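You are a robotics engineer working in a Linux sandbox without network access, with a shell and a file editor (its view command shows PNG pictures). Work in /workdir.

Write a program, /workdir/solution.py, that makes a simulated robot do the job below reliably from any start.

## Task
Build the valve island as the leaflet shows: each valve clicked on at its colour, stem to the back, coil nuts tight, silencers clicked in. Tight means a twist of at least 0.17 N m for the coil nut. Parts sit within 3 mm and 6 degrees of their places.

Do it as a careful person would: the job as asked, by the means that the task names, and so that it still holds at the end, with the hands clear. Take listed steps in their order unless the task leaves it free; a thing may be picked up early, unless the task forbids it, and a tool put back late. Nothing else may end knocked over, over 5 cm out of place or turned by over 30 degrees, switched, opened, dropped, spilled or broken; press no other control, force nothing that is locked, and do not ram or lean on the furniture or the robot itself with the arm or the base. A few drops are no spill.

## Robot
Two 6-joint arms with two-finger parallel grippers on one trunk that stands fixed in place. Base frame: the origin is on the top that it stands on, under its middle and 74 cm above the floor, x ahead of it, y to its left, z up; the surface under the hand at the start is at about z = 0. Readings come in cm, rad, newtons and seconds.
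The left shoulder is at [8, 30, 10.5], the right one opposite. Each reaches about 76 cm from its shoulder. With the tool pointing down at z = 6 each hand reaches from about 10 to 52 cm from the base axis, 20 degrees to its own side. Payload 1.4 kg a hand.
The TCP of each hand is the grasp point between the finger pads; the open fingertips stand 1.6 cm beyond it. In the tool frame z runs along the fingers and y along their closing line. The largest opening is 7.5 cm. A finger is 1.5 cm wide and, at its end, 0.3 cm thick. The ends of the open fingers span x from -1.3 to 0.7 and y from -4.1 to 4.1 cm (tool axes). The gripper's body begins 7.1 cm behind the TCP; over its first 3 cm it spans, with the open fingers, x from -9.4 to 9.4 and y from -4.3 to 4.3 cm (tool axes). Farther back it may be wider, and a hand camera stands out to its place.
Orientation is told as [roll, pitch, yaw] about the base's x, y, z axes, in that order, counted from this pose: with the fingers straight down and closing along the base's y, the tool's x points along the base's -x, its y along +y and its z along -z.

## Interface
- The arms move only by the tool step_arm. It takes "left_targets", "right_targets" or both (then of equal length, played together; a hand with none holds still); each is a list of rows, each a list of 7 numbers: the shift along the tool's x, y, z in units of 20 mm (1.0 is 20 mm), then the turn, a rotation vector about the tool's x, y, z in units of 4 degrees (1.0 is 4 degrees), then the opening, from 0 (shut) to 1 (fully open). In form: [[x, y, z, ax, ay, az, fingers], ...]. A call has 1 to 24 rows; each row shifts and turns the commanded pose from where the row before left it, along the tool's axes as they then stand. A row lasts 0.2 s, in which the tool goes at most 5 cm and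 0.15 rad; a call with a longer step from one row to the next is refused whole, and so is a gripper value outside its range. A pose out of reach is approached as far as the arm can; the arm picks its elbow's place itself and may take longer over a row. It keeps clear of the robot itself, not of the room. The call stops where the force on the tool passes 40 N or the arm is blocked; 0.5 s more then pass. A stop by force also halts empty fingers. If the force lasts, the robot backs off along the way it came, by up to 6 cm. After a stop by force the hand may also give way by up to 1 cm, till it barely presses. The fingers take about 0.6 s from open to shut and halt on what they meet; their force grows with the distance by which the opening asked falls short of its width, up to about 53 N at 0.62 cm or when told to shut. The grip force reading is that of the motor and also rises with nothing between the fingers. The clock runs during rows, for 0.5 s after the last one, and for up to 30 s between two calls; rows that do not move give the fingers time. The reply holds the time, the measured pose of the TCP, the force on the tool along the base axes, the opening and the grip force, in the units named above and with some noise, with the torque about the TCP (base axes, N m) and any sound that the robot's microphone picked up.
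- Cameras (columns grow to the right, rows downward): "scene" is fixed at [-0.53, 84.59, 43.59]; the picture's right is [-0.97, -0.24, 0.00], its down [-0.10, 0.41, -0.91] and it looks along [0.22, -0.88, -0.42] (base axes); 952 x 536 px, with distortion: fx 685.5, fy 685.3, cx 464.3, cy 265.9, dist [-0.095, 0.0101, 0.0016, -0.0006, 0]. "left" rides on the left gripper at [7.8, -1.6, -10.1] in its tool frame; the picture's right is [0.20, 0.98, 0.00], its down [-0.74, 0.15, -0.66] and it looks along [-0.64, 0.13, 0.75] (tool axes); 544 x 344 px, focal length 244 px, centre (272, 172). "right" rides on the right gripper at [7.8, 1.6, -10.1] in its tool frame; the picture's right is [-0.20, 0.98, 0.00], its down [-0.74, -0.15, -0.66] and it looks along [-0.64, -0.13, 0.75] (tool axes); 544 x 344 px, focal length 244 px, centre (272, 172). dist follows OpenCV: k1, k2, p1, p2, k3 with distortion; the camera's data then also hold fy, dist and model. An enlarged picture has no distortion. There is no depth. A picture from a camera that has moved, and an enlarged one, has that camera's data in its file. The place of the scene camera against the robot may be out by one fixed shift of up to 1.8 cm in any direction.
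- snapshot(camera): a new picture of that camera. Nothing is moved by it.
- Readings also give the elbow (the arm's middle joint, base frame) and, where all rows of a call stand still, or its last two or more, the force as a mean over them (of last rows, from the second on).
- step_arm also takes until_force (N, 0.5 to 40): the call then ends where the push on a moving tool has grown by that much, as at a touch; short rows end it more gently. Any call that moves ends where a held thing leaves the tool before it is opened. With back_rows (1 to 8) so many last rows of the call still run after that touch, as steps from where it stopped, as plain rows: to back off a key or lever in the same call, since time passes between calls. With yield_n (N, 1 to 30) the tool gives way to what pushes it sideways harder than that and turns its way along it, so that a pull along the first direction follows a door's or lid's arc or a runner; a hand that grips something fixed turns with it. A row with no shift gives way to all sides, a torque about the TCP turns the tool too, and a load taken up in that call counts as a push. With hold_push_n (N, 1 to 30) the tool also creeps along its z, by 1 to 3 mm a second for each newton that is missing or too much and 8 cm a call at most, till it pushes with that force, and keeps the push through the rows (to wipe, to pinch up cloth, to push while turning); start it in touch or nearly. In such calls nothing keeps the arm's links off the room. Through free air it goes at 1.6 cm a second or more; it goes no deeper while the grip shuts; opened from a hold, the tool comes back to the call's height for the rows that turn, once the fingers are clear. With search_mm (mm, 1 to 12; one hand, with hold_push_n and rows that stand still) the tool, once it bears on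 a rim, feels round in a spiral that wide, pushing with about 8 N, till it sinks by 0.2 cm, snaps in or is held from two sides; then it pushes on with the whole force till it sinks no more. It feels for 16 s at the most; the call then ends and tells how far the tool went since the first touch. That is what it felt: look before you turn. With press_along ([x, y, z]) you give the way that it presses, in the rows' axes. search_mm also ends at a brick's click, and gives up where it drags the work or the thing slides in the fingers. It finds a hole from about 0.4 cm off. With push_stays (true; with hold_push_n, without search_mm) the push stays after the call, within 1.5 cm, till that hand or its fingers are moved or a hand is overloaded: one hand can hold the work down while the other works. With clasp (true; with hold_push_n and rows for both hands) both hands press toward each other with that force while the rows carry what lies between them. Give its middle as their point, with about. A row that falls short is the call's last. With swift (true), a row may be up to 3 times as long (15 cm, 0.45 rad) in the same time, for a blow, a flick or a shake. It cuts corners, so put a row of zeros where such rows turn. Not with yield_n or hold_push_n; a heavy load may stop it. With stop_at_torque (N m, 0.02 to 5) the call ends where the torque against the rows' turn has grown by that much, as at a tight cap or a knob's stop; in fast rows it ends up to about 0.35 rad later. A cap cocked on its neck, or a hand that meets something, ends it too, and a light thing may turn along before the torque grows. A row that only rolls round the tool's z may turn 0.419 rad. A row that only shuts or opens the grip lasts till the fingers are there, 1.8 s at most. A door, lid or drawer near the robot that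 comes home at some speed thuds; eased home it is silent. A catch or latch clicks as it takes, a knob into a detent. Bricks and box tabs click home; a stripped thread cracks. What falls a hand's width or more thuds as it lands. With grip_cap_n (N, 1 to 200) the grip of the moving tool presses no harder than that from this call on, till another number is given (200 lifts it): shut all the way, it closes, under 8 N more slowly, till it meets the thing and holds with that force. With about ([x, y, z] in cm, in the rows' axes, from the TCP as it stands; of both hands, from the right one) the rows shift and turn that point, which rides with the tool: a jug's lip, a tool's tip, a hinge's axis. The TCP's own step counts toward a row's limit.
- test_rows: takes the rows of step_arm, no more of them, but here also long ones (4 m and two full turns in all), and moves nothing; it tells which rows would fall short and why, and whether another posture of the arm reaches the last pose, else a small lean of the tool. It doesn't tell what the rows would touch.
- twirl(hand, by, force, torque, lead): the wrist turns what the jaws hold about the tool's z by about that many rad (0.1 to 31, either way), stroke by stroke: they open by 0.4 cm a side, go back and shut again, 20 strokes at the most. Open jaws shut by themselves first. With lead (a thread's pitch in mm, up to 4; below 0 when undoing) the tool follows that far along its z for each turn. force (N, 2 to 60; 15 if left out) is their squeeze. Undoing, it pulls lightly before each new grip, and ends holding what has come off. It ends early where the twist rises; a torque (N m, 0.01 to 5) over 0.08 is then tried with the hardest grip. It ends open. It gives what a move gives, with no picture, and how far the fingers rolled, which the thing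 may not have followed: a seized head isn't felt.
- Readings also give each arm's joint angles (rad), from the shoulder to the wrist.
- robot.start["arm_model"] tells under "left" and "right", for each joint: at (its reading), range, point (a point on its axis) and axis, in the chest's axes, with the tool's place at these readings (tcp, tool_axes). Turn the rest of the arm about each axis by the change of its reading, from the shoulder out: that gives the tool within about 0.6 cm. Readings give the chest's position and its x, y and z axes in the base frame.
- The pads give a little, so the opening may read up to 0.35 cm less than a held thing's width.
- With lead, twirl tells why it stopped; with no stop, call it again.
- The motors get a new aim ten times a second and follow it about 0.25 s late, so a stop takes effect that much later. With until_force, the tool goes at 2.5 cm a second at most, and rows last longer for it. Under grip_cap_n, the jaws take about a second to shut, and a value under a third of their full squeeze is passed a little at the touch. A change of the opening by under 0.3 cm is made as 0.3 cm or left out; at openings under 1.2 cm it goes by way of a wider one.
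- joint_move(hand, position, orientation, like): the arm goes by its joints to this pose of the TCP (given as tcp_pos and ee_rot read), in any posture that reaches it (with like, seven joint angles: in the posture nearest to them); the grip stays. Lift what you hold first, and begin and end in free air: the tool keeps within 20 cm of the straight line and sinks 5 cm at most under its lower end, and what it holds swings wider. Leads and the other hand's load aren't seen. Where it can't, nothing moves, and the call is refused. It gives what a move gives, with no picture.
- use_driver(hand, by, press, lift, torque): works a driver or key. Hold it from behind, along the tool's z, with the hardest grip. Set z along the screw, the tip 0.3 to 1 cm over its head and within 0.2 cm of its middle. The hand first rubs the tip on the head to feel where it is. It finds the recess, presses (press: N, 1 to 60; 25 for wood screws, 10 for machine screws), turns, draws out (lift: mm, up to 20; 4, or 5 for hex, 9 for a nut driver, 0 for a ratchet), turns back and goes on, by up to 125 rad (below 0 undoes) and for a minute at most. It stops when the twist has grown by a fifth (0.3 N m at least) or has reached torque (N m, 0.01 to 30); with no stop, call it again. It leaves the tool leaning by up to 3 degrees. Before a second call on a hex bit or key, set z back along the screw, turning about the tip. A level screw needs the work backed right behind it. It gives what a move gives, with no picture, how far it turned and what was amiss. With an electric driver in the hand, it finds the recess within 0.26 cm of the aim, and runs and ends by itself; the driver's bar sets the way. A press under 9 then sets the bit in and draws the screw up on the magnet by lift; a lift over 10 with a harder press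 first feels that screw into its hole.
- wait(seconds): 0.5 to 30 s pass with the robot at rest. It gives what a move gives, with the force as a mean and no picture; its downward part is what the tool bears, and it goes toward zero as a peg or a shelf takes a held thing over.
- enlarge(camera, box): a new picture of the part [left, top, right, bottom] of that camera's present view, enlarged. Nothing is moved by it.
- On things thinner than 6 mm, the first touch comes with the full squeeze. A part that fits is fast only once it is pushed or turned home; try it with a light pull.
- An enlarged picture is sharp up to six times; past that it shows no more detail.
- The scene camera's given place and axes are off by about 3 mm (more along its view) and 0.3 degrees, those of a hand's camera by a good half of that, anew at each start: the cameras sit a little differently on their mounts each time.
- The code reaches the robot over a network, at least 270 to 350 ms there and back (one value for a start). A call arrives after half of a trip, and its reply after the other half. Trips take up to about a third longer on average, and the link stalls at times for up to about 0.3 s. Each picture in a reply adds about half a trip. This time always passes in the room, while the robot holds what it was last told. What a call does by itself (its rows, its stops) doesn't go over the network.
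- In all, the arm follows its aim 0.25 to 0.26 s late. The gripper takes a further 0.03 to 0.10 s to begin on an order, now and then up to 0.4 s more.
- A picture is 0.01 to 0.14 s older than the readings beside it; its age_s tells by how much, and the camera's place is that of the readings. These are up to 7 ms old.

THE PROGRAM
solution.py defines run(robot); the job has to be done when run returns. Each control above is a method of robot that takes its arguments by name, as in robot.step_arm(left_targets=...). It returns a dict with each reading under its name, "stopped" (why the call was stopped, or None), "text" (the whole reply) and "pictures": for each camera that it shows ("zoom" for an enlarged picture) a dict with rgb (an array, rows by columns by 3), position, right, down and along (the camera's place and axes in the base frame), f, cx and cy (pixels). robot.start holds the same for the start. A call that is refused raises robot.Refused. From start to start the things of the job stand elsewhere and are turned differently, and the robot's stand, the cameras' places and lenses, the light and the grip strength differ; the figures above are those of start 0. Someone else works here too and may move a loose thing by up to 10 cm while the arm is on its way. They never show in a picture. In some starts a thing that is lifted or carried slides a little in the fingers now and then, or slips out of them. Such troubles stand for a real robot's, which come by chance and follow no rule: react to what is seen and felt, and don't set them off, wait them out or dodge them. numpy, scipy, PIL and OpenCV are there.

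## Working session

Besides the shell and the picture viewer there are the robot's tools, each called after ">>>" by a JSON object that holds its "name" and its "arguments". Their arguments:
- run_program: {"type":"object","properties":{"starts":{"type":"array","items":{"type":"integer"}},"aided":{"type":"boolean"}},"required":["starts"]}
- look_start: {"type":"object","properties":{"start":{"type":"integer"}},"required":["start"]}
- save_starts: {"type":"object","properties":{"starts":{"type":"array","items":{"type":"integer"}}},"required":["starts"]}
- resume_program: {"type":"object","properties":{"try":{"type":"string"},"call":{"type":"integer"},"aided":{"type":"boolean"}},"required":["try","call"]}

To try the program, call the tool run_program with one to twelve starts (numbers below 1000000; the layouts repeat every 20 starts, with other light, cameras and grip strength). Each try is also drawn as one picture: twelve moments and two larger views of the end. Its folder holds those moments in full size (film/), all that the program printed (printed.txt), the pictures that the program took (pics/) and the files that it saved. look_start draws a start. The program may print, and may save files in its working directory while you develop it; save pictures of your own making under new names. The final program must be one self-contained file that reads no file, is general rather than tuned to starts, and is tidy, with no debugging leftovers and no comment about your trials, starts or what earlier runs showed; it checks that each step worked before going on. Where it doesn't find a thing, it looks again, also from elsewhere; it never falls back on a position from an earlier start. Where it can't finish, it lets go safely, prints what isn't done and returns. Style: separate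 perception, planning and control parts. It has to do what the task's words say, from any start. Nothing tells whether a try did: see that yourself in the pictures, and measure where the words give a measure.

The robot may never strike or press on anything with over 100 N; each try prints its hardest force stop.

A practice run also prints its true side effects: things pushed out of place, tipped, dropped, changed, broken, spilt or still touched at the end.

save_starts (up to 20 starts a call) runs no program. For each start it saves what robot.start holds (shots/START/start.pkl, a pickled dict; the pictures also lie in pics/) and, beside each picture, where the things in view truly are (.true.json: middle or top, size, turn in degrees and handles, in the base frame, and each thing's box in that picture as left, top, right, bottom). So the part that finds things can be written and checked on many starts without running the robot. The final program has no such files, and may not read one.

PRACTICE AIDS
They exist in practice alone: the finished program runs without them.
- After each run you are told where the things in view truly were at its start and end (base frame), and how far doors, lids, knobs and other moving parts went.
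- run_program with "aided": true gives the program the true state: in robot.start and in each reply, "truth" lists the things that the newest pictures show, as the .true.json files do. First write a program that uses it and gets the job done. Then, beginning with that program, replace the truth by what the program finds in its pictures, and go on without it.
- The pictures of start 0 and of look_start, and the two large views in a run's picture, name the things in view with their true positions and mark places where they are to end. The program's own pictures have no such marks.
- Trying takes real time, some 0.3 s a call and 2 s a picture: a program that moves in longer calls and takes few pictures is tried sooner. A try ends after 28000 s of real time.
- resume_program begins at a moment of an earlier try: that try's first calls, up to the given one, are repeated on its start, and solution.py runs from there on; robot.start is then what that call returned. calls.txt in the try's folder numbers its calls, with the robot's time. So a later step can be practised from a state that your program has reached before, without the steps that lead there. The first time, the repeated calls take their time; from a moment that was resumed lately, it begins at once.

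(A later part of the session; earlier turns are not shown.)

```bash
cd /workdir; cat src/j_fitting* src/k_job*
```

```text
# ======================================================================================
# Control: mounting parts on the manifold, and tightening the nuts
# ======================================================================================

NUDGES = 0.15 * np.array([0 * X, 0 * X, X, -X, Y, -Y])
SEAT_SHIFT, SEAT_TURN, COIL_TURN = 0.22, 4 * DEG, 5.2 * DEG
PLACE_SHIFT, PLACE_TURN = 0.3, 6 * DEG
STRADDLE, WIDE_OF_COIL, WIDE_OF_NUT = 1.8, 4.4, 5.2
RUNNING_GRIP, TURNING_SPEED = 25, 3.4
THREAD_PITCH, FREE_TURNS, MOST_TURNS, SLACK_STEPS = 0.1, 5.3, 10, 40


class TwistGauge:
    """Tells from the wrist's torque, less what it reads while the nut runs free, whether the nut seats and is tight."""

    SEATING, TIGHT = 0.13, 0.32

    def __init__(self):
        self.idle, self.firm, self.patience = [0.1], [0.0, 0.0], 0

    def note(self, reading):
        twist = reading - np.median(self.idle)
        if self.seating:
            self.firm.append(twist)
        elif twist < self.SEATING:
            self.idle.append(reading)
        self.patience = 8 if twist > self.SEATING else max(0, self.patience - 1)

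    @property
    def seating(self):
        return self.patience > 0

    @property
    def tight(self):
        return np.mean(sorted(self.firm)[-2:]) > self.TIGHT


class Fitter(Worker):
    """A worker that also mounts parts."""

    def __init__(self, robot):
        super().__init__(robot)
        self.gauges = collections.defaultdict(TwistGauge)

    def _sighted_shot(self, points):
        """A picture in which the manifold has been sighted, if possible one enlarged round points; or None."""
        for zoom in (points, None):
            shot = self.shoot(zoom)
            if self.scene.sight_manifold(shot):
                return shot
        return None

    def see_island(self, seat, more=()):
        """Measures the hand against the manifold, from a picture round a seat."""
        shot = self._sighted_shot(np.vstack([moved(seat, CROSS * (4, 7, 3)), *more]))
        if shot is None:
            raise Trouble("the manifold was not seen")
        self.arm.trim_by(shot)
        return shot

    def _see_held_at(self, y):
        part, grip = self.held, self.held.grip
        self.see_grip(self.see_island(seat_pose(self.scene, part.kind, y), moved(self.arm.pose @ grip, part.kind.shape.corners)))
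        if angle_between(grip[:3, 2], part.grip[:3, 2]) > 14 * DEG:
            raise Trouble("the %s has swung in the fingers" % part.kind.name)

    def _goal(self, y, above, nudge=0):
        """The tool's pose that has the held part over its seat."""
        kind = self.held.kind
        return shifted(nearest_tool(kind, seat_pose(self.scene, kind, y, above), self.held.grip, self.arm.pose), nudge)

    def _height(self, y):
        """How far the held part is above its seat."""
        return (self.arm.pose @ self.held.grip - seat_pose(self.scene, self.held.kind, y))[2, 3]

    def _click(self, tool, point, most):
        """Presses ever harder at a point of the tool. Tells whether a click was heard."""
        for force in np.arange(10, most + 1, 3):
            try:
                self.arm.press(tool, -force * Z, point)
            except Trouble:
                if not self.arm.clicked:
                    raise
            log("   push", force, (self.arm.pose - tool)[:3, 3], self.arm.reply[self.arm.hand + "_ft_force"], self.arm.clicked)  #dev
            if self.arm.clicked or (self.arm.pose - tool)[2, 3] < -0.3:
                break
        return self.arm.clicked

    def _lower(self, y, nudge):
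        """Lines the held part up with its pins, stem or hole, and lowers it with a light push."""
        arm, entry = self.arm, self.held.kind.seat.entry
        self._see_held_at(y)
        if self._height(y) < entry:
            self.rise(entry + 0.6 - self._height(y))
        arm.line(self._goal(y, entry + 0.35, nudge), 0.8, rest=1)
        arm.settle(self._goal(y, entry + 0.35, nudge), 0.06, tries=3, worst=0.8)
        self._see_held_at(y)
        log("  over", err(self, arm, seat_pose(self.scene, self.held.kind, y)), truth_of(self.held, arm.pose @ self.held.grip))  #dev
        arm.settle(self._goal(y, entry + 0.35, nudge), 0.06, tries=4)
        arm.line(self._goal(y, entry - 0.5, nudge), 0.3, free=False)
        arm.press(self._goal(y, entry - 0.5), -4 * Z, self.held.grip[:3, 3])
        log("  entered", err(self, arm, seat_pose(self.scene, self.held.kind, y)), arm.reply[arm.hand + "_ft_force"])  #dev

    def _drive(self, y):
        """Takes a lowered part as far home as its grip can. Tells whether it is on its guides."""
        arm, part, kind = self.arm, self.held, self.held.kind
        if self._height(y) > kind.seat.entry - 0.1:
            return False
        if kind is NUT:
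            return self._start_thread(y)
        if kind.seat.push:
            if self._click(self._goal(y, 0), part.grip[:3, 3], 22):
                return True
            self._see_held_at(y)
        for height in (kind.seat.entry - 1.3, 0) if kind is COIL else ():
            if self._height(y) < height + 2.9:
                arm.line(self._goal(y, height), 0.5, free=False)
                arm.press(self._goal(y, height), -3 * Z, part.grip[:3, 3])
        return self._height(y) < kind.seat.caught

    def mount(self, move):
        """Puts the held part on its seat and lets go; a nut is only started on its thread."""
        arm, part, y, kind = self.arm, self.held, move.place.y, self.held.kind
        self.hover(arm.hand, plan_nut_entry(self.scene, move) if kind is NUT else move.put, move.place.rise)
        arm.clicked = False
        for nudge in NUDGES:
            self._lower(y, nudge)
            if self._drive(y):
                break
            arm.relax()
            self.rise(1)
        else:
            raise Trouble("the %s does not go on" % kind.name)
        part.home = arm.clicked or not kind.seat.push
        self.release(seat_pose(self.scene, kind, y), rise_over(kind, np.eye(4)) + 0.5, y)

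    def secure(self, part):
        """Looks whether a part sits on its seat, presses it down if it is not home, and notes how it is left."""
        for presses_left in (2, 1, 0):
            off = self.inspect(part)
            if off is None:
                self.scene.forget(part, part.middle, True)
                raise Trouble("the %s is not on its seat" % part.kind.name)
            if part.home and np.abs(off[:2]).max() < 0.4 and off[2] < SEAT_SHIFT and np.abs(off[3:]).max() < SEAT_TURN:
                part.firm, part.pose = True, seat_pose(self.scene, part.kind, part.seat)
                return
            if not presses_left or np.abs(off[:2]).max() > 0.4 or abs(off[5]) > SEAT_TURN:
                break
            self.press_down(part)
        part.seat = None
        part.upset()
        raise Trouble("the %s does not sit well" % part.kind.name)

    def inspect(self, part):
        """A part's small step from its seat, seen from where the hand is or else from elsewhere; None if it is not there."""
        seat, off, best = seat_pose(self.scene, part.kind, part.seat), None, FAIR_PART
        for attempt in range(3):
            if attempt:
                self.look_at(moved(seat, part.kind.shape.solids[0].corners), 17)
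            shot = self._sighted_shot(moved(seat, CROSS * (4, 7, 4)))
            fit = shot and self.scene.fit_seated(shot, part)
            if fit and fit.quality > best:
                off, best = self.scene.off_seat(shot, part, fit), fit.quality
            if best > GOOD_PART:
                break
        return off

    def review(self):
        """Looks at every part that shows on the island, and more closely at any that seems amiss. Returns the faults."""
        def in_place(part, off):
            if off is not None and part.kind is COIL:
                return abs(off[5]) < PLACE_TURN
            return off is not None and np.linalg.norm(off[:3]) < PLACE_SHIFT and np.linalg.norm(off[3:]) < PLACE_TURN

        scene = self.scene
        doubtful = [part for part in scene.parts if part.mounted and part.kind is not GASKET]
        shot = self.look_at(moved(scene.manifold, [(-1.5, y, z) for y in PORTS + STATIONS for z in (5, 9)]), 22, -X[None])
        for part in list(doubtful) if shot and shot.sighted is not None else ():
            fit = scene.fit_seated(shot, part)
            if fit.quality > GOOD_PART and in_place(part, scene.off_seat(shot, part, fit)):
                doubtful.remove(part)
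        return ["a %s does not seem to be in its place" % part.kind.name
                for part in doubtful if not in_place(part, self.inspect(part))]

    def _come_down(self, part, tip, above, opening, yaw_step, turn=0.0):
        """Brings the fingertips to some way above a height on a seated part, which may be turned on its seat.

        Returns the tool's pose for that height and no turn.
        """
        hand, tool = plan_upright(self.scene, part, tip, opening, yaw_step, turn)
        if hand is None:
            raise Trouble("the %s cannot be reached on its seat" % part.kind.name)
        seat, approach = seat_pose(self.scene, part.kind, part.seat), frame(-above * Z, about(2, -turn))
        self.hover(hand, tool @ approach, rise_over(part.kind, np.eye(4)), opening)
        self.see_island(seat)
        tool = seat_pose(self.scene, part.kind, part.seat) @ inverse(seat) @ tool
        self.arm.line(tool @ approach, 1.0, rest=1)
        self.arm.settle(tool @ approach, 0.1, tries=3)
        return tool

    def press_down(self, part):
        """Presses on the top of a part with the fingertips."""
        kind = part.kind
        top, proud = kind.shape.solids[0].corners[:, 2].max(), part.pose[2, 3] - kind.seat.z
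        tool = self._come_down(part, top, proud + 0.5, *((SHUT, 30 * DEG) if kind.round else (STRADDLE, HALF)))
        arm = self.arm
        arm.line(tool, 0.3, free=False)
        if kind.seat.push:
            arm.clicked = False
            self._click(tool, FINGER_TIP * Z, kind.seat.push)
        else:
            arm.press(tool, -5 * Z, FINGER_TIP * Z)
        part.home = True
        arm.relax()
        self.rise(rise_over(kind, np.eye(4)))

    def square_up(self, coil, error):
        """Turns back a coil that has crept round its stem by an angle."""
        tool = self._come_down(coil, 1.6, 0, WIDE_OF_COIL, QUARTER, error)
        arm = self.arm
        arm.fingers(0, FIRM_GRIP)
        arm.line(tool, 0.5, rest=1, free=False)
        arm.relax()
        arm.fingers(WIDE_OF_COIL)
        self.rise(rise_over(COIL, np.eye(4)))

    def _start_thread(self, y):
        """Gives the held nut a first stroke, leaning on it lightly. Tells whether it then sits on its stem."""
        arm, nut = self.arm, self.held
        tools = plan_first_stroke(self.scene, arm.hand, y, self._goal(y, self._height(y)))
        arm.relax()
        arm.fingers(0, RUNNING_GRIP)
        arm.follow(arm.posture(frame(-0.25 * Z) @ tools), TURNING_SPEED, free=False)
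        self._see_held_at(y)
        off = (inverse(seat_pose(self.scene, NUT, y)) @ arm.pose @ nut.grip)[:3, 3]
        log("  started", len(tools), off, truth_of(nut, arm.pose @ nut.grip))  #dev
        nut.turns = len(tools) * STROKE_STEP / FULL
        if np.linalg.norm(off[:2]) < 0.6 and off[2] < NUT.seat.caught or self._holds_against_pull():
            return True
        arm.follow(arm.posture(frame(Z) @ tools[::-1]), TURNING_SPEED, free=False)
        return False

    def _holds_against_pull(self):
        """Tries the held part with a light pull."""
        height = self.arm.pose[2, 3]
        self.rise(1.2)
        return self.arm.pose[2, 3] < height + 0.45

    def _round_nut(self, nut, yaws, lift=0.0):
        """Tool poses for a grip on a nut, at the height to which it has come down."""
        return upright_tools(seat_pose(self.scene, NUT, nut.seat, max(0, nut.proud - 0.1)), NUT_GRIP + lift, yaws)

    def _turn(self, nut, yaws, lift, **options):
        self.arm.follow(self.arm.posture(self._round_nut(nut, yaws, lift)), TURNING_SPEED, **options)

    def _fingertips(self, nut):
        """Where the fingertips are, from the middle of the top of a nut's coil."""
        return moved(inverse(seat_pose(self.scene, NUT, nut.seat)) @ self.arm.pose, FINGER_TIP * Z)

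    def _grip_nut(self, nut, yaw, force):
        self.arm.settle(self._round_nut(nut, [yaw])[0], 0.22, tries=8, vertical=1.0, worst=0.32)
        self.arm.fingers(0, force)
        if abs(self.arm.width - 2.25) > 0.35:
            raise Trouble("the nut was not gripped well")

    def _stroke(self, nut, yaws):
        """Grips the nut and turns it clockwise: lightly while it runs, and in small firm steps once it seats.

        The stroke ends early if the fingertips sink towards the coil. Returns the yaws that were passed.
        """
        arm, gauge, done = self.arm, self.gauges[nut], 1
        self._grip_nut(nut, yaws[0], FIRM_GRIP if gauge.seating else RUNNING_GRIP)
        while done < len(yaws) and not gauge.tight:
            seating = gauge.seating
            step = yaws[done:][:1 if seating else 12 if nut.turns > FREE_TURNS else 46]
            self._turn(nut, step, -0.05, free=False)
            turns = len(step) * STROKE_STEP / FULL
            done, nut.turns, nut.proud = done + len(step), nut.turns + turns, nut.proud - turns * THREAD_PITCH
            gauge.note(arm.twist)
            log("   twist %.2f" % arm.twist, gauge.seating, "%.2f" % nut.turns, "lead %.3f" % (arm.chain.backward(arm.aim) - arm.q)[5], arm.width, self._fingertips(nut))  #dev
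            if self._fingertips(nut)[2] < 0.15:
                break
            if gauge.seating != seating:
                arm.fingers(0, FIRM_GRIP if gauge.seating else RUNNING_GRIP)
        if gauge.seating:
            arm.relax()
        arm.fingers(WIDE_OF_NUT)
        return yaws[:done]

    def _measure_nut(self, nut):
        off = self.inspect(nut)
        if off is None or np.abs(off[:2]).max() > 0.5:
            self.scene.forget(nut, nut.middle, True)
            raise Trouble("a coil nut is not on its stem")
        nut.proud = max(0, off[2])
        nut.pose = seat_pose(self.scene, NUT, nut.seat, nut.proud)

    def _straddle(self, nut, end):
        """Brings open fingers round a nut, at one end of the longest stroke. Returns the stroke's yaws."""
        hand, yaws = plan_strokes(self.scene, nut.seat)
        if len(yaws) < 8:
            raise Trouble("no hand can turn a coil nut")
        self.hover(hand, self._round_nut(nut, yaws)[end], 2.5, WIDE_OF_NUT)
        self.see_island(seat_pose(self.scene, NUT, nut.seat))
        self.arm.line(self._round_nut(nut, yaws, 0.1)[end], 0.8, rest=1)
        return yaws

    def _run_down(self, nut):
        """Turns a nut stroke by stroke until its twist is well over what is asked."""
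        yaws, limit = self._straddle(nut, 0), nut.turns + MOST_TURNS
        while True:
            passed = self._stroke(nut, yaws)
            if self.gauges[nut].tight or nut.turns > limit:
                break
            self._turn(nut, passed[::-1], 0.1, rest=1)
        self.rise(2.5)
        log("tighten", self.arm.hand, len(yaws), self.gauges[nut].tight, np.array(self.gauges[nut].firm), nut.turns)  #dev

    def _slacken(self, nut):
        """Undoes a nut just enough to free its coil, in small steps; gives up if the fingers roll off it."""
        yaws = self._straddle(nut, -1)[::-1][:SLACK_STEPS]
        self._grip_nut(nut, yaws[0], FIRM_GRIP)
        del self.gauges[nut]
        for yaw in yaws[1:]:
            self._turn(nut, [yaw], 0, free=False)
            nut.turns -= STROKE_STEP / FULL
            log("   slack %.2f" % self.arm.twist, "lead %.3f" % (self.arm.chain.backward(self.arm.aim) - self.arm.q)[5], self.arm.width, self._fingertips(nut))  #dev
            if np.linalg.norm(self._fingertips(nut)[:2]) > 0.5:
                break
        self.arm.relax()
        self.arm.fingers(WIDE_OF_NUT)
        self.rise(2.5)

    def tighten(self, nut):
        """Tightens a nut, and checks that it is down and that its coil has stayed square."""
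        self._measure_nut(nut)
        if not self.gauges[nut].tight:
            self._run_down(nut)
            self._measure_nut(nut)
        if nut.proud > SEAT_SHIFT and self.gauges[nut].tight:
            self.press_down(nut)
            self._measure_nut(nut)
        if nut.proud > SEAT_SHIFT or not self.gauges[nut].tight:
            del self.gauges[nut]
            raise Trouble("a coil nut is not tight")
        coil = next(part for part in self.scene.parts if part.kind is COIL and part.seat == nut.seat)
        off = self.inspect(coil)
        if off is not None and abs(off[5]) > COIL_TURN and coil.mishaps < 3:
            coil.mishaps += 1
            self._slacken(nut)
            self.square_up(coil, off[5])
            raise Trouble("a coil has turned on its stem")
        nut.firm = True


# ======================================================================================
# The job
# ======================================================================================

PATIENCE = 12


class Job:
    """Takes the leaflet's steps in their order, and tries each again after trouble."""

    def __init__(self, robot):
        self.robot, self.fitter = robot, Fitter(robot)
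        self.scene, self.attempt = self.fitter.scene, 0

    def steps(self):
        """Each kind of part with the seats that it goes on."""
        valves = [(VALVES[colour], (y,)) for colour, y in zip(self.scene.colours, STATIONS)]
        return [(GASKET, STATIONS), *valves, (COIL, STATIONS), (NUT, STATIONS), (SILENCER, PORTS)]

    def open_seats(self, kind, seats):
        return [y for y in seats if not any(p.kind is kind and p.seat == y and p.firm for p in self.scene.parts)]

    def undone(self):
        """What is left to do, in words."""
        if self.scene.colours is None:
            return ["everything"]
        return ["%d x %s" % (len(left), kind.name) for kind, seats in self.steps() if (left := self.open_seats(kind, seats))]

    def persist(self, action, *arguments):
        """Does something, and after trouble recovers and does it again. Moves that were not begun count for little."""
        self.attempt = 0
        while True:
            try:
                if self.attempt:
                    self.fitter.recover()
                return action(*arguments)
            except (Trouble, self.robot.Refused) as trouble:
                log("TROUBLE", trouble)  #dev
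                save_state(self.fitter, "t%d" % DEV["calls"])  #dev
                self.attempt += 0.15 if isinstance(trouble, Barred) else 1
                if self.attempt >= PATIENCE:
                    raise Trouble(str(trouble)) from trouble

    def survey(self):
        self.fitter.survey(0.15 if self.attempt else 0.0, 2 if self.attempt < 2 else 1)

    def next_move(self, kind, goals):
        """Has a hand take a part, unless one is held, and tells where that part goes."""
        fitter, scene = self.fitter, self.scene
        move = None
        if fitter.held is None:
            if not scene.loose(kind) or kind in scene.last_seen:
                fitter.find(kind)
            for coil in scene.loose(kind) if kind is COIL else ():
                fitter.read_label(coil)
            move = plan_move(scene, scene.loose(kind), goals, fitter.random, np.clip(self.attempt - 1, 0, 3))
            if move is None:
                fitter.look_round(scene.loose(kind))
                raise Trouble("no %s can be gripped" % kind.name)
            fitter.take(move)
            move = adapted(scene, move)
        move = move or plan_held(scene, fitter.held, fitter.arm.hand, fitter.arm.width, goals, fitter.random)
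        if move is None:
            fitter.lay_down()
            raise Trouble("the %s cannot be mounted from its grip" % kind.name)
        return move

    def install(self, kind, seats):
        """Gets one more part of a kind onto one of the seats, by way of the table if it must be gripped anew."""
        fitter = self.fitter
        for _ in range(7):
            started = [p for p in self.scene.parts if p.kind is kind and p.mounted and not p.firm]
            if started:
                return (fitter.tighten if kind is NUT else fitter.secure)(started[0])
            move = self.next_move(kind, [seat_of(self.scene, kind, y) for y in seats])
            (fitter.mount if move.place.final else fitter.set_down)(move)
        raise Trouble("the %s cannot be brought to its seat" % kind.name)

    def build(self):
        """Builds the island. Returns the faults that a last look at it shows."""
        self.persist(self.survey)
        save_state(self.fitter, "survey")  #dev
        for kind, seats in self.steps():
            while left := self.open_seats(kind, seats):
                self.persist(self.install, kind, left)
                save_state(self.fitter, "p%d" % sum(p.mounted for p in self.scene.parts))  #dev
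        return self.persist(self.fitter.review)

    def withdraw(self):
        """Lays down what is held, and takes the hands clear."""
        if self.fitter.held is not None:
            self.fitter.recover()
        if self.fitter.held is not None:
            self.fitter.lay_down()
        self.fitter.park()


def run(robot):
    job = Job(robot)
    try:
        faults = job.build()
    except Trouble as trouble:
        faults = [str(trouble)]
    try:
        job.persist(job.withdraw)
    except Trouble as trouble:
        faults.append("the hands are not clear: %s" % trouble)
    faults += ["not mounted: " + left for left in job.undone()]
    print("Not done: " + "; ".join(faults) if faults else "The valve island is built.")
```

```bash
cd /workdir; cat src/g_planning*
```

```text
# ======================================================================================
# Planning: room for the hand, routes, viewpoints, and grasps with the regrasps between them
# ======================================================================================

PARKED = np.array([-0.8, -0.15, 1.55, 1.35, 1.57, 0.8])
READY = np.array([0.0, -0.1, 1.7, 1.35, 1.57, 0.0])
JOINT_MARGIN = 0.06
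HAND_MARKS = np.array([(0, 0, FINGER_TIP), (-9, 0, -7), (8, 0, -11)])
LEAST_GAP, OVERLAP, REGRASP_COST = 0.7, 0.7, 2.5
NUT_GRIP, STROKE_STEP = 0.5, 0.05


def carried(poses, points):
    """Points of a body at each of many poses."""
    return points @ poses[..., :3, :3].swapaxes(-1, -2) + poses[..., None, :3, 3]


def balls(points, radius):
    """Rows of x, y, z and radius."""
    return np.c_[points, np.full(len(points), radius)]


@functools.lru_cache
def hand_balls(hand, opening):
    """Balls that cover a hand, in the tool's frame."""
    parts = [balls(PALM.solids[0].skin(1.6), 0.5), balls([(-4.4, 0, z) for z in (-11, -14, -17)], 3.6)]
    lens = np.array([8.5, -1.8 if hand == "left" else 1.8, -10.9])
    parts += [balls([lens, lens - 1.5 * Z], 2.1), balls(np.linspace((-1.4, 0, -12), lens, 8), 1.1)]
    for sign, finger in FINGERS.items():
        tip, blade, root = finger.solids
        for points, radius in ((np.vstack([tip.corners, tip.skin(0.55)]), 0.0), (blade.skin(1.1), 0.25), (root.skin(1.5), 0.4)):
            parts.append(balls(points + Y * sign * opening / 2, radius))
    return np.vstack(parts)


class Room:
    """How much room a hand has among the things of the scene and the robot's own body."""

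    def __init__(self, scene, hand, postures, without=None):
        self.scene, self.hand, self.calibration = scene, hand, scene.calibration
        self.chain = self.calibration.chains[hand]
        fixed = [(TRUNK, np.eye(4))] + [(ARM_BASE, frame(chain.base)) for chain in self.calibration.chains.values()]
        self.bodies = [(shape, inverse(pose)) for shape, pose in scene.bodies(without) + fixed]
        other = HANDS[1 - HANDS.index(hand)]
        chain, q = self.calibration.chains[other], postures[other]
        shoulder, elbow, fore, wrist = chain.joints(q)
        self.robot = np.vstack([balls(np.linspace(shoulder, elbow, 7), 5.0), balls(np.linspace(elbow, fore, 7), 8.0),
                                balls([wrist, *moved(chain.forward(q), [(-4, 0, -7), (0, 0, -2), (7, 0, -11)])], 6.5),
                                balls(np.linspace(0 * Z, (-8.4, 0, 30), 9), 5.9),
                                *(balls(c.base + np.linspace((0, -8, 3.5), (0, 8, 3.5), 5), 4.8) for c in (chain, self.chain))])

    def at_points(self, points, radii=0.0):
        """Distances of points, or of balls, from everything but the table; they count up to 3 cm."""
        room = np.full(len(points), 3.0) + radii
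        if self.scene.manifold_shape is not None:
            room = np.minimum(room, self.scene.clutter.distance(points) - 0.2)
        for shape, into in self.bodies:
            local = moved(into, points)
            close = np.maximum(shape.low - local, local - shape.high).max(1) < room
            if close.any():
                room[close] = np.minimum(room[close], shape.distance(local[close]))
        return room - radii

    def around(self, q, opening, load=None):
        """For each posture, the hand's distance from things, its height above the table and its distance from the robot."""
        cover = hand_balls(self.hand, round(opening, 1))
        if load is not None:
            cover = np.vstack([cover, balls(load, 0.1)])
        points, radii = carried(self.calibration.tool(self.hand, q), cover[:, :3]), cover[:, 3]
        things = self.at_points(points.reshape(-1, 3), np.tile(radii, len(q))).reshape(len(q), -1).min(1)
        joints = self.chain.joints(q)
        wrist = np.stack([joints[:, 2], joints[:, 3], joints[:, 3] + self.chain.wrist_axes(q)[:, :, 0] * 5], axis=1)
        things = np.minimum(things, self.at_points(wrist.reshape(-1, 3), 4.0).reshape(-1, 3).min(1))
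        some = (radii > 1) | (np.arange(len(radii)) % 4 == 0)
        some[ConvexHull(cover[:, :3]).vertices] = True
        robot = self._from_robot(q, np.concatenate([points[:, some], wrist], axis=1), np.r_[radii[some], 4.5, 3.5, 3.8])
        return np.array([things, (points[..., 2] - radii).min(1), robot])

    def _from_robot(self, q, points, radii):
        """For each posture, the distance of its balls from the robot, and from postures that the robot has barred."""
        joints = self.chain.joints(q)
        upper_arm = np.linspace(joints[:, 0], joints[:, 1], 7, axis=1)
        middles = np.concatenate([upper_arm, np.broadcast_to(self.robot[:, :3], (len(q), len(self.robot), 3))], axis=1)
        gaps = np.linalg.norm(points[:, :, None] - middles[:, None], axis=3) - np.r_[[4.6] * 7, self.robot[:, 3]]
        barred = [12 * np.abs(q - posture).max(1) - 2.5 for posture in self.chain.barred]
        return np.min([(gaps.min(2) - radii).min(1), *barred], axis=0)

    def clearance(self, q, opening):
        return self.around(np.atleast_2d(q), opening).min(0)

    def joint_margin(self, tools, rise):
        """How far the joints stay from their limits at tool poses, and on rising from them."""
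        postures = (self.calibration.posture(self.hand, frame(Z * up) @ tools) for up in (0, rise))
        return np.minimum(*(self.calibration.margin(self.hand, q) for q in postures))

    def _raised(self, q, up, back):
        T = self.chain.forward(q)
        q = self.chain.backward(shifted(T, up * Z - back * unit((T[:3, 3] - self.chain.base) * (1, 1, 0))))
        q = np.clip(q, self.chain.limits[:, 0] + 0.04, self.chain.limits[:, 1] - 0.04)
        q[3] -= max(0, 0.04 - self.calibration.play(self.hand, q)[1])
        return q

    def _lack(self, path, opening, load):
        """How much room a path lacks, summed along it; infinite if it comes too close anywhere.

        What is asked for, from things, the table and the robot, grows as the hand moves sideways from the path's ends.
        """
        q = np.vstack([np.linspace(a, b, 2 + int(np.abs(b - a).max() / 0.04)) for a, b in zip(path, path[1:])])
        room, marks = self.around(q, opening, load), carried(self.chain.forward(q), HAND_MARKS)[..., :2]
        asked = np.array([[2.5], [2.0], [1.5]])
        for end in (0, -1):
            away = np.linalg.norm(marks - marks[end], axis=2).max(1)
            asked = np.minimum(asked, room[:, [end]] - 0.25 + np.outer((0.5, 0.3, 0.1), away))
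        return np.inf if (room < np.minimum(asked, 1.3) - 0.6).any() else (np.maximum(0, asked - room) ** 2).sum()

    def route(self, start, end, opening, load=None):
        """Postures that lead clear of everything from one posture to another, or None."""
        lifts = [(0, 0), (3, 0), (6, 0), (9, 0), (13, 0), (3, 5), (8, 5), (13, 8), (18, 12)]
        firsts, lasts = ([self._raised(q, *lift) for lift in lifts] for q in (start, end))
        paths = [np.array([start, a, b, end]) for a in firsts for b in lasts]
        paths.sort(key=lambda path: np.linalg.norm(np.diff(path[:, :4], axis=0), axis=1).sum())
        paths += [np.array([start, a, READY, b, end]) for a in firsts[2::2] for b in lasts[2::2]]
        best = (np.inf, None)
        for path in paths:
            best = min(best, (self._lack(path, opening, load), path[1:]), key=lambda pair: pair[0])
            if best[0] < 0.05:
                break
        return best[1]

    def viewpoint(self, q_now, points, distance, random, normals=None, opening=0.4):
        """A posture from which the camera sees points well, from the side of their normals. Returns its worth too."""
        count, mount = 3000, self.calibration.mount(self.hand)
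        yaw, pitch, roll = random.uniform((-math.pi, -0.6, -0.4), (math.pi, 0.6, 0.4), (count, 3)).T
        tools = np.tile(np.eye(4), (count, 1, 1))
        tools[:, :3, :3] = about(2, yaw) @ about(1, pitch) @ about(0, roll) @ TOOL_DOWN
        sights = np.c_[random.uniform((-0.4, -0.5), (0.4, -0.25), (count, 2)), np.ones(count)]
        sights *= distance * random.uniform(0.85, 1.3, (count, 1)) / np.linalg.norm(sights, axis=1, keepdims=True)
        tools[:, :3, 3] = points.mean(0) - (tools[:, :3, :3] @ moved(mount, sights)[..., None])[..., 0]
        q = self.calibration.posture(self.hand, tools)
        reached = (self.calibration.margin(self.hand, q) > JOINT_MARGIN) & (tools[:, 2, 3] > 5)
        q, tools = q[reached], tools[reached]
        offsets = points - (tools @ mount)[:, None, :3, 3]
        local, ranges = offsets @ (tools @ mount)[:, :3, :3], np.linalg.norm(offsets, axis=2)
        rays = offsets / ranges[..., None]
        worth = (np.abs(local[..., :2]) < local[..., 2:] * (1.05, 0.66)).all(2) * distance / ranges
        if normals is None:
            worth = worth * ramp(-rays[..., 2], 0.3, 0.8) * (1 - 0.3 * ramp(-rays[..., 2], 0.9, 0.97))
        else:
            worth = worth * ramp(-(rays * normals).sum(2), 0.2, 0.5)
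        effort = 0.04 * np.abs(q - q_now).sum(1)
        best = (0.0, None)
        for i in np.argsort(effort - worth.mean(1))[:80]:
            if worth[i].mean() - effort[i] > best[0] and self.clearance(q[i], opening)[0] > 2:
                bodies = hand_bodies(tools[i], opening) + self.scene.bodies()
                seen = cast(bodies, (tools[i] @ mount)[:3, 3], rays[i])[0] > ranges[i] - 0.3
                best = max(best, ((worth[i] * seen).mean() - effort[i], q[i]), key=lambda pair: pair[0])
        return best


@functools.lru_cache
def grasps_of(kind):
    """All grasps of a kind of part: the tool's pose in the part's frame, the width gripped, and a cost."""
    poses, widths, costs = [], [], []
    for point, axis, width, depths, aside, cost in kind.pinches:
        hand = hand_balls("left", round(width + 2 * LEAST_GAP, 1))
        endwise = axis[2] != 0
        closings = (axis,) if kind.round and not endwise else (axis, -axis)
        steps = range(1 if kind.round and endwise else 48)
        for closing, step, depth, side in itertools.product(closings, steps, depths, sorted({-aside, 0, aside})):
            z = rotation(axis * step * 7.5 * DEG) @ (X if endwise else -Z)
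            x = np.cross(closing, z)
            T = frame(point + (depth - FINGER_TIP) * z + side * x, np.c_[x, closing, z])
            if (kind.shape.distance(moved(T, hand[:, :3])) - hand[:, 3]).min() > 0.2:
                poses.append(T)
                widths.append(width)
                costs.append(cost + 0.8 * (1 - depth / max(depths)) + 0.6 * (side != 0) + 6 * max(0, OVERLAP - depth - point[2]))
    return np.array(poses), np.array(widths), np.array(costs)


class Place:
    """Somewhere that a part may be, and how far the hand must be able to rise there; a seat has its y on the manifold."""

    def __init__(self, pose, rise, y=None):
        self.pose, self.rise, self.y, self.final = pose, rise, y, y is not None


def rise_over(kind, pose):
    """How far the hand must rise for its fingertips to clear a part."""
    return np.ptp(moved(pose, kind.shape.corners)[:, 2]) + 1.5


class Move:
    """One carry: which hand takes which part with what tool pose and width, and where the part goes."""

    def __init__(self, part, hand, tool, width, place, put, cost):
        self.part, self.hand, self.tool, self.width = part, hand, tool, width
        self.place, self.put, self.cost = place, put, cost


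class Carrying:
    """Plans how one part gets to one of its goals, if need be by way of free spots on the table.

    A node is one hand in one grasp with the part at one place. Nodes are costed roughly in bulk, and checked
    for room only when the cheapest chain of carries uses them. The slant is a further cost on the directions of
    the tool's axes, which brings about other grasps than those that have led to trouble.
    """

    def __init__(self, scene, part, goals, slant, spots=(), width=None):
        self.scene, self.part = scene, part
        self.grasps, self.widths, self.grasp_costs = grasps_of(part.kind)
        if part.grip is not None:
            self.grasps = np.concatenate([self.grasps, inverse(part.grip)[None]])
            self.widths, self.grasp_costs = np.r_[self.widths, width], np.r_[self.grasp_costs, 1.0]
        self.rooms = {hand: Room(scene, hand, dict.fromkeys(HANDS, PARKED), part) for hand in HANDS}
        self.places, self.nodes = [], []
        self._add([Place(part.pose, rise_over(part.kind, part.pose))])
        self._add(goals)
        for rest, period in (part.kind.rests[n] for n in part.kind.steady if spots and (part.mishaps or n < part.kind.usual)):
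            yaws = np.arange(0, FULL, 20 * DEG) if period else [0.0]
            rise = rise_over(part.kind, rest)
            self._add([Place(frame(spot, about(2, yaw)) @ rest, rise) for spot in spots for yaw in yaws])
        self.place, self.hand, self.grasp, self.tool, self.cost = (np.concatenate(a) for a in zip(*self.nodes))
        self.key = self.hand * len(self.grasps) + self.grasp
        self.cost += (self.tool[:, :3, :3] * slant).sum((1, 2)) + np.linalg.norm(slant, axis=0).sum()
        self.final = np.array([place.final for place in self.places])[self.place]
        self.checked = np.zeros(len(self.cost), bool)

    def _add(self, places):
        """Adds the nodes of places that differ only by a shift and a yaw."""
        first, final, kind = len(self.places), places[0].final, self.part.kind
        self.places += places
        local = (kind.alike[:, None] @ self.grasps).reshape(-1, 4, 4)
        grasp = np.tile(np.arange(len(self.grasps)), len(kind.alike))
        tools = places[0].pose @ local
        cover = hand_balls("left", 3.0)
        lowest = (tools[:, 2, :3] @ cover[:, :3].T + tools[:, 2, 3:] - cover[:, 3]).min(1)
        tilt = np.arccos(np.clip(-tools[:, 2, 2], -1, 1))
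        keep = (lowest > 0.04) & (np.abs(tools[:, 2, 1]) < (0.2 if first else 0.45)) & (tilt < (kind.seat.tilt if final else 1.05))
        cost = (self.grasp_costs[grasp] + (1.5 if final else 0.6) * tilt + 3 * np.abs(tools[:, 2, 1]))[keep]
        tools = np.array([place.pose for place in places])[:, None] @ local[keep]
        if final:
            cost = cost + 0.3 * (1 + tools[..., 0, 0]) + 2 * np.maximum(0, -tools[..., 2, 0] - 0.35)
        for number, hand in enumerate(HANDS):
            margin = self.rooms[hand].joint_margin(tools, places[0].rise)
            place, index = np.nonzero(margin > JOINT_MARGIN)
            self.nodes.append((first + place, np.full(len(place), number), grasp[keep][index], tools[place, index],
                               (cost + 3 * np.maximum(0, 0.25 - margin))[place, index]))

    def _check(self, node):
        hand, place = HANDS[self.hand[node]], self.places[self.place[node]]
        room, tool = self.rooms[hand], self.tool[node]
        q = self.scene.calibration.posture(hand, [tool, shifted(tool, place.rise * Z)])
        things, table, robot = room.around(q, self.widths[self.grasp[node]] + LEAST_GAP).min(1)
        if self.place[node] and not place.final:
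            things = min(things, room.at_points(moved(place.pose, self.part.kind.shape.skin)).min() - 1)
        self.checked[node] = True
        self.cost[node] += np.maximum(0, (0.7 - things, 0.25 - table, 2.5 - robot)) @ (2.5, 4, 1.2)
        if things < 0.1 or robot < -1.3:
            self.cost[node] = np.inf

    def _cheapest(self, held):
        """The nodes of the cheapest chain: take, put, take, put and so on; a held part is not taken first."""
        start, between_ = self.place == 0, (self.place > 0) & ~self.final
        putting = np.where(self.final, self.cost, np.inf)
        for _ in range(4):
            onward = np.full(2 * len(self.grasps), np.inf)
            np.minimum.at(onward, self.key, putting)
            taking = self.cost + onward[self.key]
            leaving = np.full(len(self.places), np.inf)
            np.minimum.at(leaving, self.place, taking)
            putting = np.where(between_, self.cost + REGRASP_COST + leaving[self.place], putting)
        choice, chain = np.where(start, taking, np.inf) if held is None else np.where(held, putting, np.inf), []
        if not np.isfinite(choice.min(initial=np.inf)):
            return np.inf, []
        total = choice.min()
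        while not (chain and self.final[chain[-1]]):
            chain.append(node := int(choice.argmin()))
            if (len(chain) + (held is not None)) % 2:
                choice = np.where(self.key == self.key[node], putting, np.inf)
            else:
                choice = np.where(self.place == self.place[node], taking, np.inf)
        return total, chain

    def _solve(self, held=None):
        for _ in range(600):
            total, chain = self._cheapest(held)
            if self.checked[chain].all():
                return total, chain
            for node in chain:
                if not self.checked[node]:
                    self._check(node)
        return np.inf, []

    def first_move(self):
        for node in np.flatnonzero(self.place == 0):
            self._check(node)
        total, chain = self._solve()
        return self._move(*chain[:2], total) if chain else None

    def move_of_held(self, hand):
        """Where the part goes next from the grip that a hand has on it."""
        total, chain = self._solve(self.key == (HANDS.index(hand) + 1) * len(self.grasps) - 1)
        return self._move(chain[0], chain[0], total) if chain else None

    def _move(self, take, put, total):
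        return Move(self.part, HANDS[self.hand[take]], self.tool[take], self.widths[self.grasp[take]],
                    self.places[self.place[put]], self.tool[put], total)


def free_spots(scene, part, random, count=14):
    """Spots of bare table, well spread, where a part can be set down and taken again."""
    x, y = np.meshgrid(np.arange(11.0, 44, 1.5), scene.manifold[1, 3] + np.arange(-27.0, 27, 1.5))
    spots = np.c_[x.ravel(), y.ravel(), np.zeros(x.size)]
    room = Room(scene, HANDS[0], dict.fromkeys(HANDS, PARKED), part)
    ring = np.vstack([about(2, np.arange(8) * math.pi / 4) @ X * radius for radius in (1.5, 4)]) + Z * 0.5
    spots = spots[room.at_points((spots[:, None] + ring).reshape(-1, 3)).reshape(len(spots), -1).min(1) > 1.5]
    chosen = list(spots[random.permutation(len(spots))[:1]])
    while 0 < len(chosen) < min(count, len(spots)):
        chosen.append(spots[np.linalg.norm(spots[:, None] - chosen, axis=2).min(1).argmax()])
    return chosen


def plan_move(scene, parts, goals, random, variety):
    """The first carry of the cheapest way to bring one of the parts to one of the goals, or None."""
    def cheapest(moves):
        return min(filter(None, moves), key=lambda move: move.cost, default=None)

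    slant = random.normal(0, 0.15, (3, 3)) * variety
    direct = cheapest(Carrying(scene, part, goals, slant).first_move() for part in parts)
    if direct and direct.cost < REGRASP_COST + 2:
        return direct
    return cheapest(Carrying(scene, part, goals, slant, free_spots(scene, part, random)).first_move() for part in parts)


def plan_held(scene, part, hand, width, goals, random):
    """The carry for a part that is in a hand already, or None."""
    return Carrying(scene, part, goals, np.zeros((3, 3)), free_spots(scene, part, random), width).move_of_held(hand)


def plan_lay_down(scene, part, hand, tool, random):
    """A carry that lays a held part on the nearest bare table just as it hangs, or None."""
    room, pose = Room(scene, hand, dict.fromkeys(HANDS, PARKED)), tool @ part.grip
    lowest = min(moved(pose, part.kind.shape.corners)[:, 2].min(), tool[2, 3] - FINGER_TIP)
    for shift in sorted(free_spots(scene, part, random, 40) - np.r_[pose[:2, 3], lowest], key=np.linalg.norm):
        put = shifted(tool, shift)
        q = scene.calibration.posture(hand, put)
        if room.joint_margin(put, 4) > 0 and room.around(q[None], FULL_OPENING)[::2].min() > 0:
            return Move(part, hand, tool, None, Place(shifted(pose, shift), rise_over(part.kind, pose)), put, 0)
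    return None


def adapted(scene, move):
    """A move with its end made to suit the grip that the hand truly has, or None if it then lacks room."""
    put = nearest_tool(move.part.kind, move.place.pose, move.part.grip, move.put)
    room = Room(scene, move.hand, dict.fromkeys(HANDS, PARKED))
    clearances = room.around(scene.calibration.posture(move.hand, put)[None], move.width + LEAST_GAP)[:, 0]
    if room.joint_margin(put, move.place.rise) < JOINT_MARGIN / 3 or (clearances < (-0.1, -0.35, -1.5)).any():
        return None
    return Move(move.part, move.hand, move.tool, move.width, move.place, put, move.cost)


def seat_pose(scene, kind, y, above=0.0):
    return scene.manifold @ kind.seated(y, above)


def seat_of(scene, kind, y):
    """Where a part is let go at a station or port; the place's rise takes it just clear of what it goes over."""
    return Place(seat_pose(scene, kind, y, kind.seat.drop), kind.seat.entry - kind.seat.drop + 1.0, y)


def nearest_tool(kind, pose, grip, near):
    """The tool pose that has a held part at a pose: of those that are alike, the nearest to another."""
    if kind.round:
        R = (inverse(pose) @ near @ grip)[:3, :3]
        return pose @ turned(Z * math.atan2(R[1, 0] - R[0, 1], R[0, 0] + R[1, 1])) @ inverse(grip)
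    return min(pose @ kind.alike @ inverse(grip), key=lambda tool: separation(tool, near)[1])


def upright_tools(pose, tip, yaws):
    """Tool poses that point down along a pose's z, with the fingertips at a height above its origin."""
    return np.array([pose @ frame(Z * (tip + FINGER_TIP), about(2, yaw) @ TOOL_DOWN) for yaw in yaws])


def turnable(scene, hand, tools):
    """Which tool poses a hand can take, leaning by no more than a grip on a nut allows."""
    calibration, chain = scene.calibration, scene.calibration.chains[hand]
    q = calibration.leaning_posture(hand, tools)
    upright = (calibration.tool(hand, q)[:, :3, 2] * tools[:, :3, 2]).sum(1) > math.cos(3.5 * DEG)
    return upright & (calibration.margin(hand, q) > 0.02) & (np.abs(q[:, 5]) < chain.limits[5, 1] - 0.12)


def plan_strokes(scene, y):
    """The hand for the nut at a station, and the yaws, clockwise, of its longest stroke. The nearer hand is steadier."""
    seat, yaws, choices = seat_pose(scene, NUT, y), np.arange(FULL, -FULL, -STROKE_STEP), []
    for hand, chain in scene.calibration.chains.items():
        runs, count = ndimage.label(turnable(scene, hand, upright_tools(seat, NUT_GRIP, yaws)))
        stroke = max((yaws[runs == n + 1] for n in range(count)), key=len, default=yaws[:0])
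        choices.append((min(len(stroke), 40) - 0.5 * np.linalg.norm(seat[:3, 3] - chain.base), hand, stroke))
    return max(choices, key=lambda choice: choice[0])[1:]


def plan_first_stroke(scene, hand, y, tool):
    """Tool poses that turn a held nut clockwise about its stem, by up to half a turn."""
    seat = seat_pose(scene, NUT, y)
    tools = seat @ np.array([turned(-Z * angle) for angle in np.arange(0, HALF, STROKE_STEP)]) @ inverse(seat) @ tool
    return tools[:max(1, np.cumprod(turnable(scene, hand, tools)).sum())]


def plan_nut_entry(scene, move):
    """The tool's pose for putting a held nut on: with room for a first stroke, and a view from the front or back."""
    seat, room = move.place.pose, Room(scene, move.hand, dict.fromkeys(HANDS, PARKED))
    tools = seat @ NUT.alike @ inverse(seat) @ move.put
    strokes = np.array([len(plan_first_stroke(scene, move.hand, move.place.y, tool)) for tool in tools]) * STROKE_STEP
    worth = np.minimum(strokes, 1.6) + np.abs(tools[:, 0, 0]) - 0.2 * tools[:, 0, 0]
    return tools[np.argmax(worth + 40 * np.minimum(room.joint_margin(tools, move.place.rise), JOINT_MARGIN))]


def plan_upright(scene, part, tip, opening, yaw_step, turn):
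    """The hand and tool pose that best bring the fingertips to a height on a seated part; also if that is turned."""
    seat, choices = seat_pose(scene, part.kind, part.seat), []
    tools, starts = (upright_tools(seat, tip, np.arange(0, FULL, yaw_step) + yaw) for yaw in (0, turn))
    for hand in HANDS:
        room = Room(scene, hand, dict.fromkeys(HANDS, PARKED), part)
        clear = np.minimum(*(room.clearance(scene.calibration.leaning_posture(hand, T), opening) for T in (tools, starts)))
        worth = np.minimum(room.joint_margin(tools, 5), 0.25) + 0.3 * np.minimum(clear, 0.8) - 0.03 * tools[:, 0, 0]
        usable = turnable(scene, hand, tools) & turnable(scene, hand, starts) & (clear > 0.07)
        choices += [(w, hand, T) for w, T in zip(worth[usable], tools[usable])]
    return max(choices, key=lambda choice: choice[0], default=(0, None, None))[1:]


def search_places(scene, near):
    """Places to look at for a missing part: round where it was last, then all over the table; with the search's centre."""
    around = [] if near is None else [(near * (1, 1, 0) + 9 * way, near) for way in (0 * X, Y, -Y, X, -X)]
    return around + [(moved(scene.manifold, (x, y, 0)), None) for y in (0, 20, -20, 33, -33) for x in (15, -7)]


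def manifold_views(scene, hand):
    """Postures high over the manifold, much like those in which the hand will work on it; or facing it from afar."""
    chain, side = scene.calibration.chains[hand], 1 if hand == "left" else -1
    tools = [scene.manifold @ frame((x, side * y, 15), about(2, side * yaw) @ TOOL_DOWN)
             for x, y, yaw in ((-2, 9, 0.5), (-2, 0, 0), (-3, -6, -0.5))]
    views = [q for q in chain.backward(np.array(tools)) if scene.calibration.margin(hand, q) > 0.02]
    x, y, _ = scene.manifold[:3, 3] - chain.base
    if math.hypot(x, y) > 35:
        waist = chain.signs[0] * math.atan2(y, x)
        views += [np.array([waist + 0.2 * turn, 0.3, 1.4, 1.3, 1.57, turn]) for turn in (0, 0.3, 0.6)]
    return views[:3]
```

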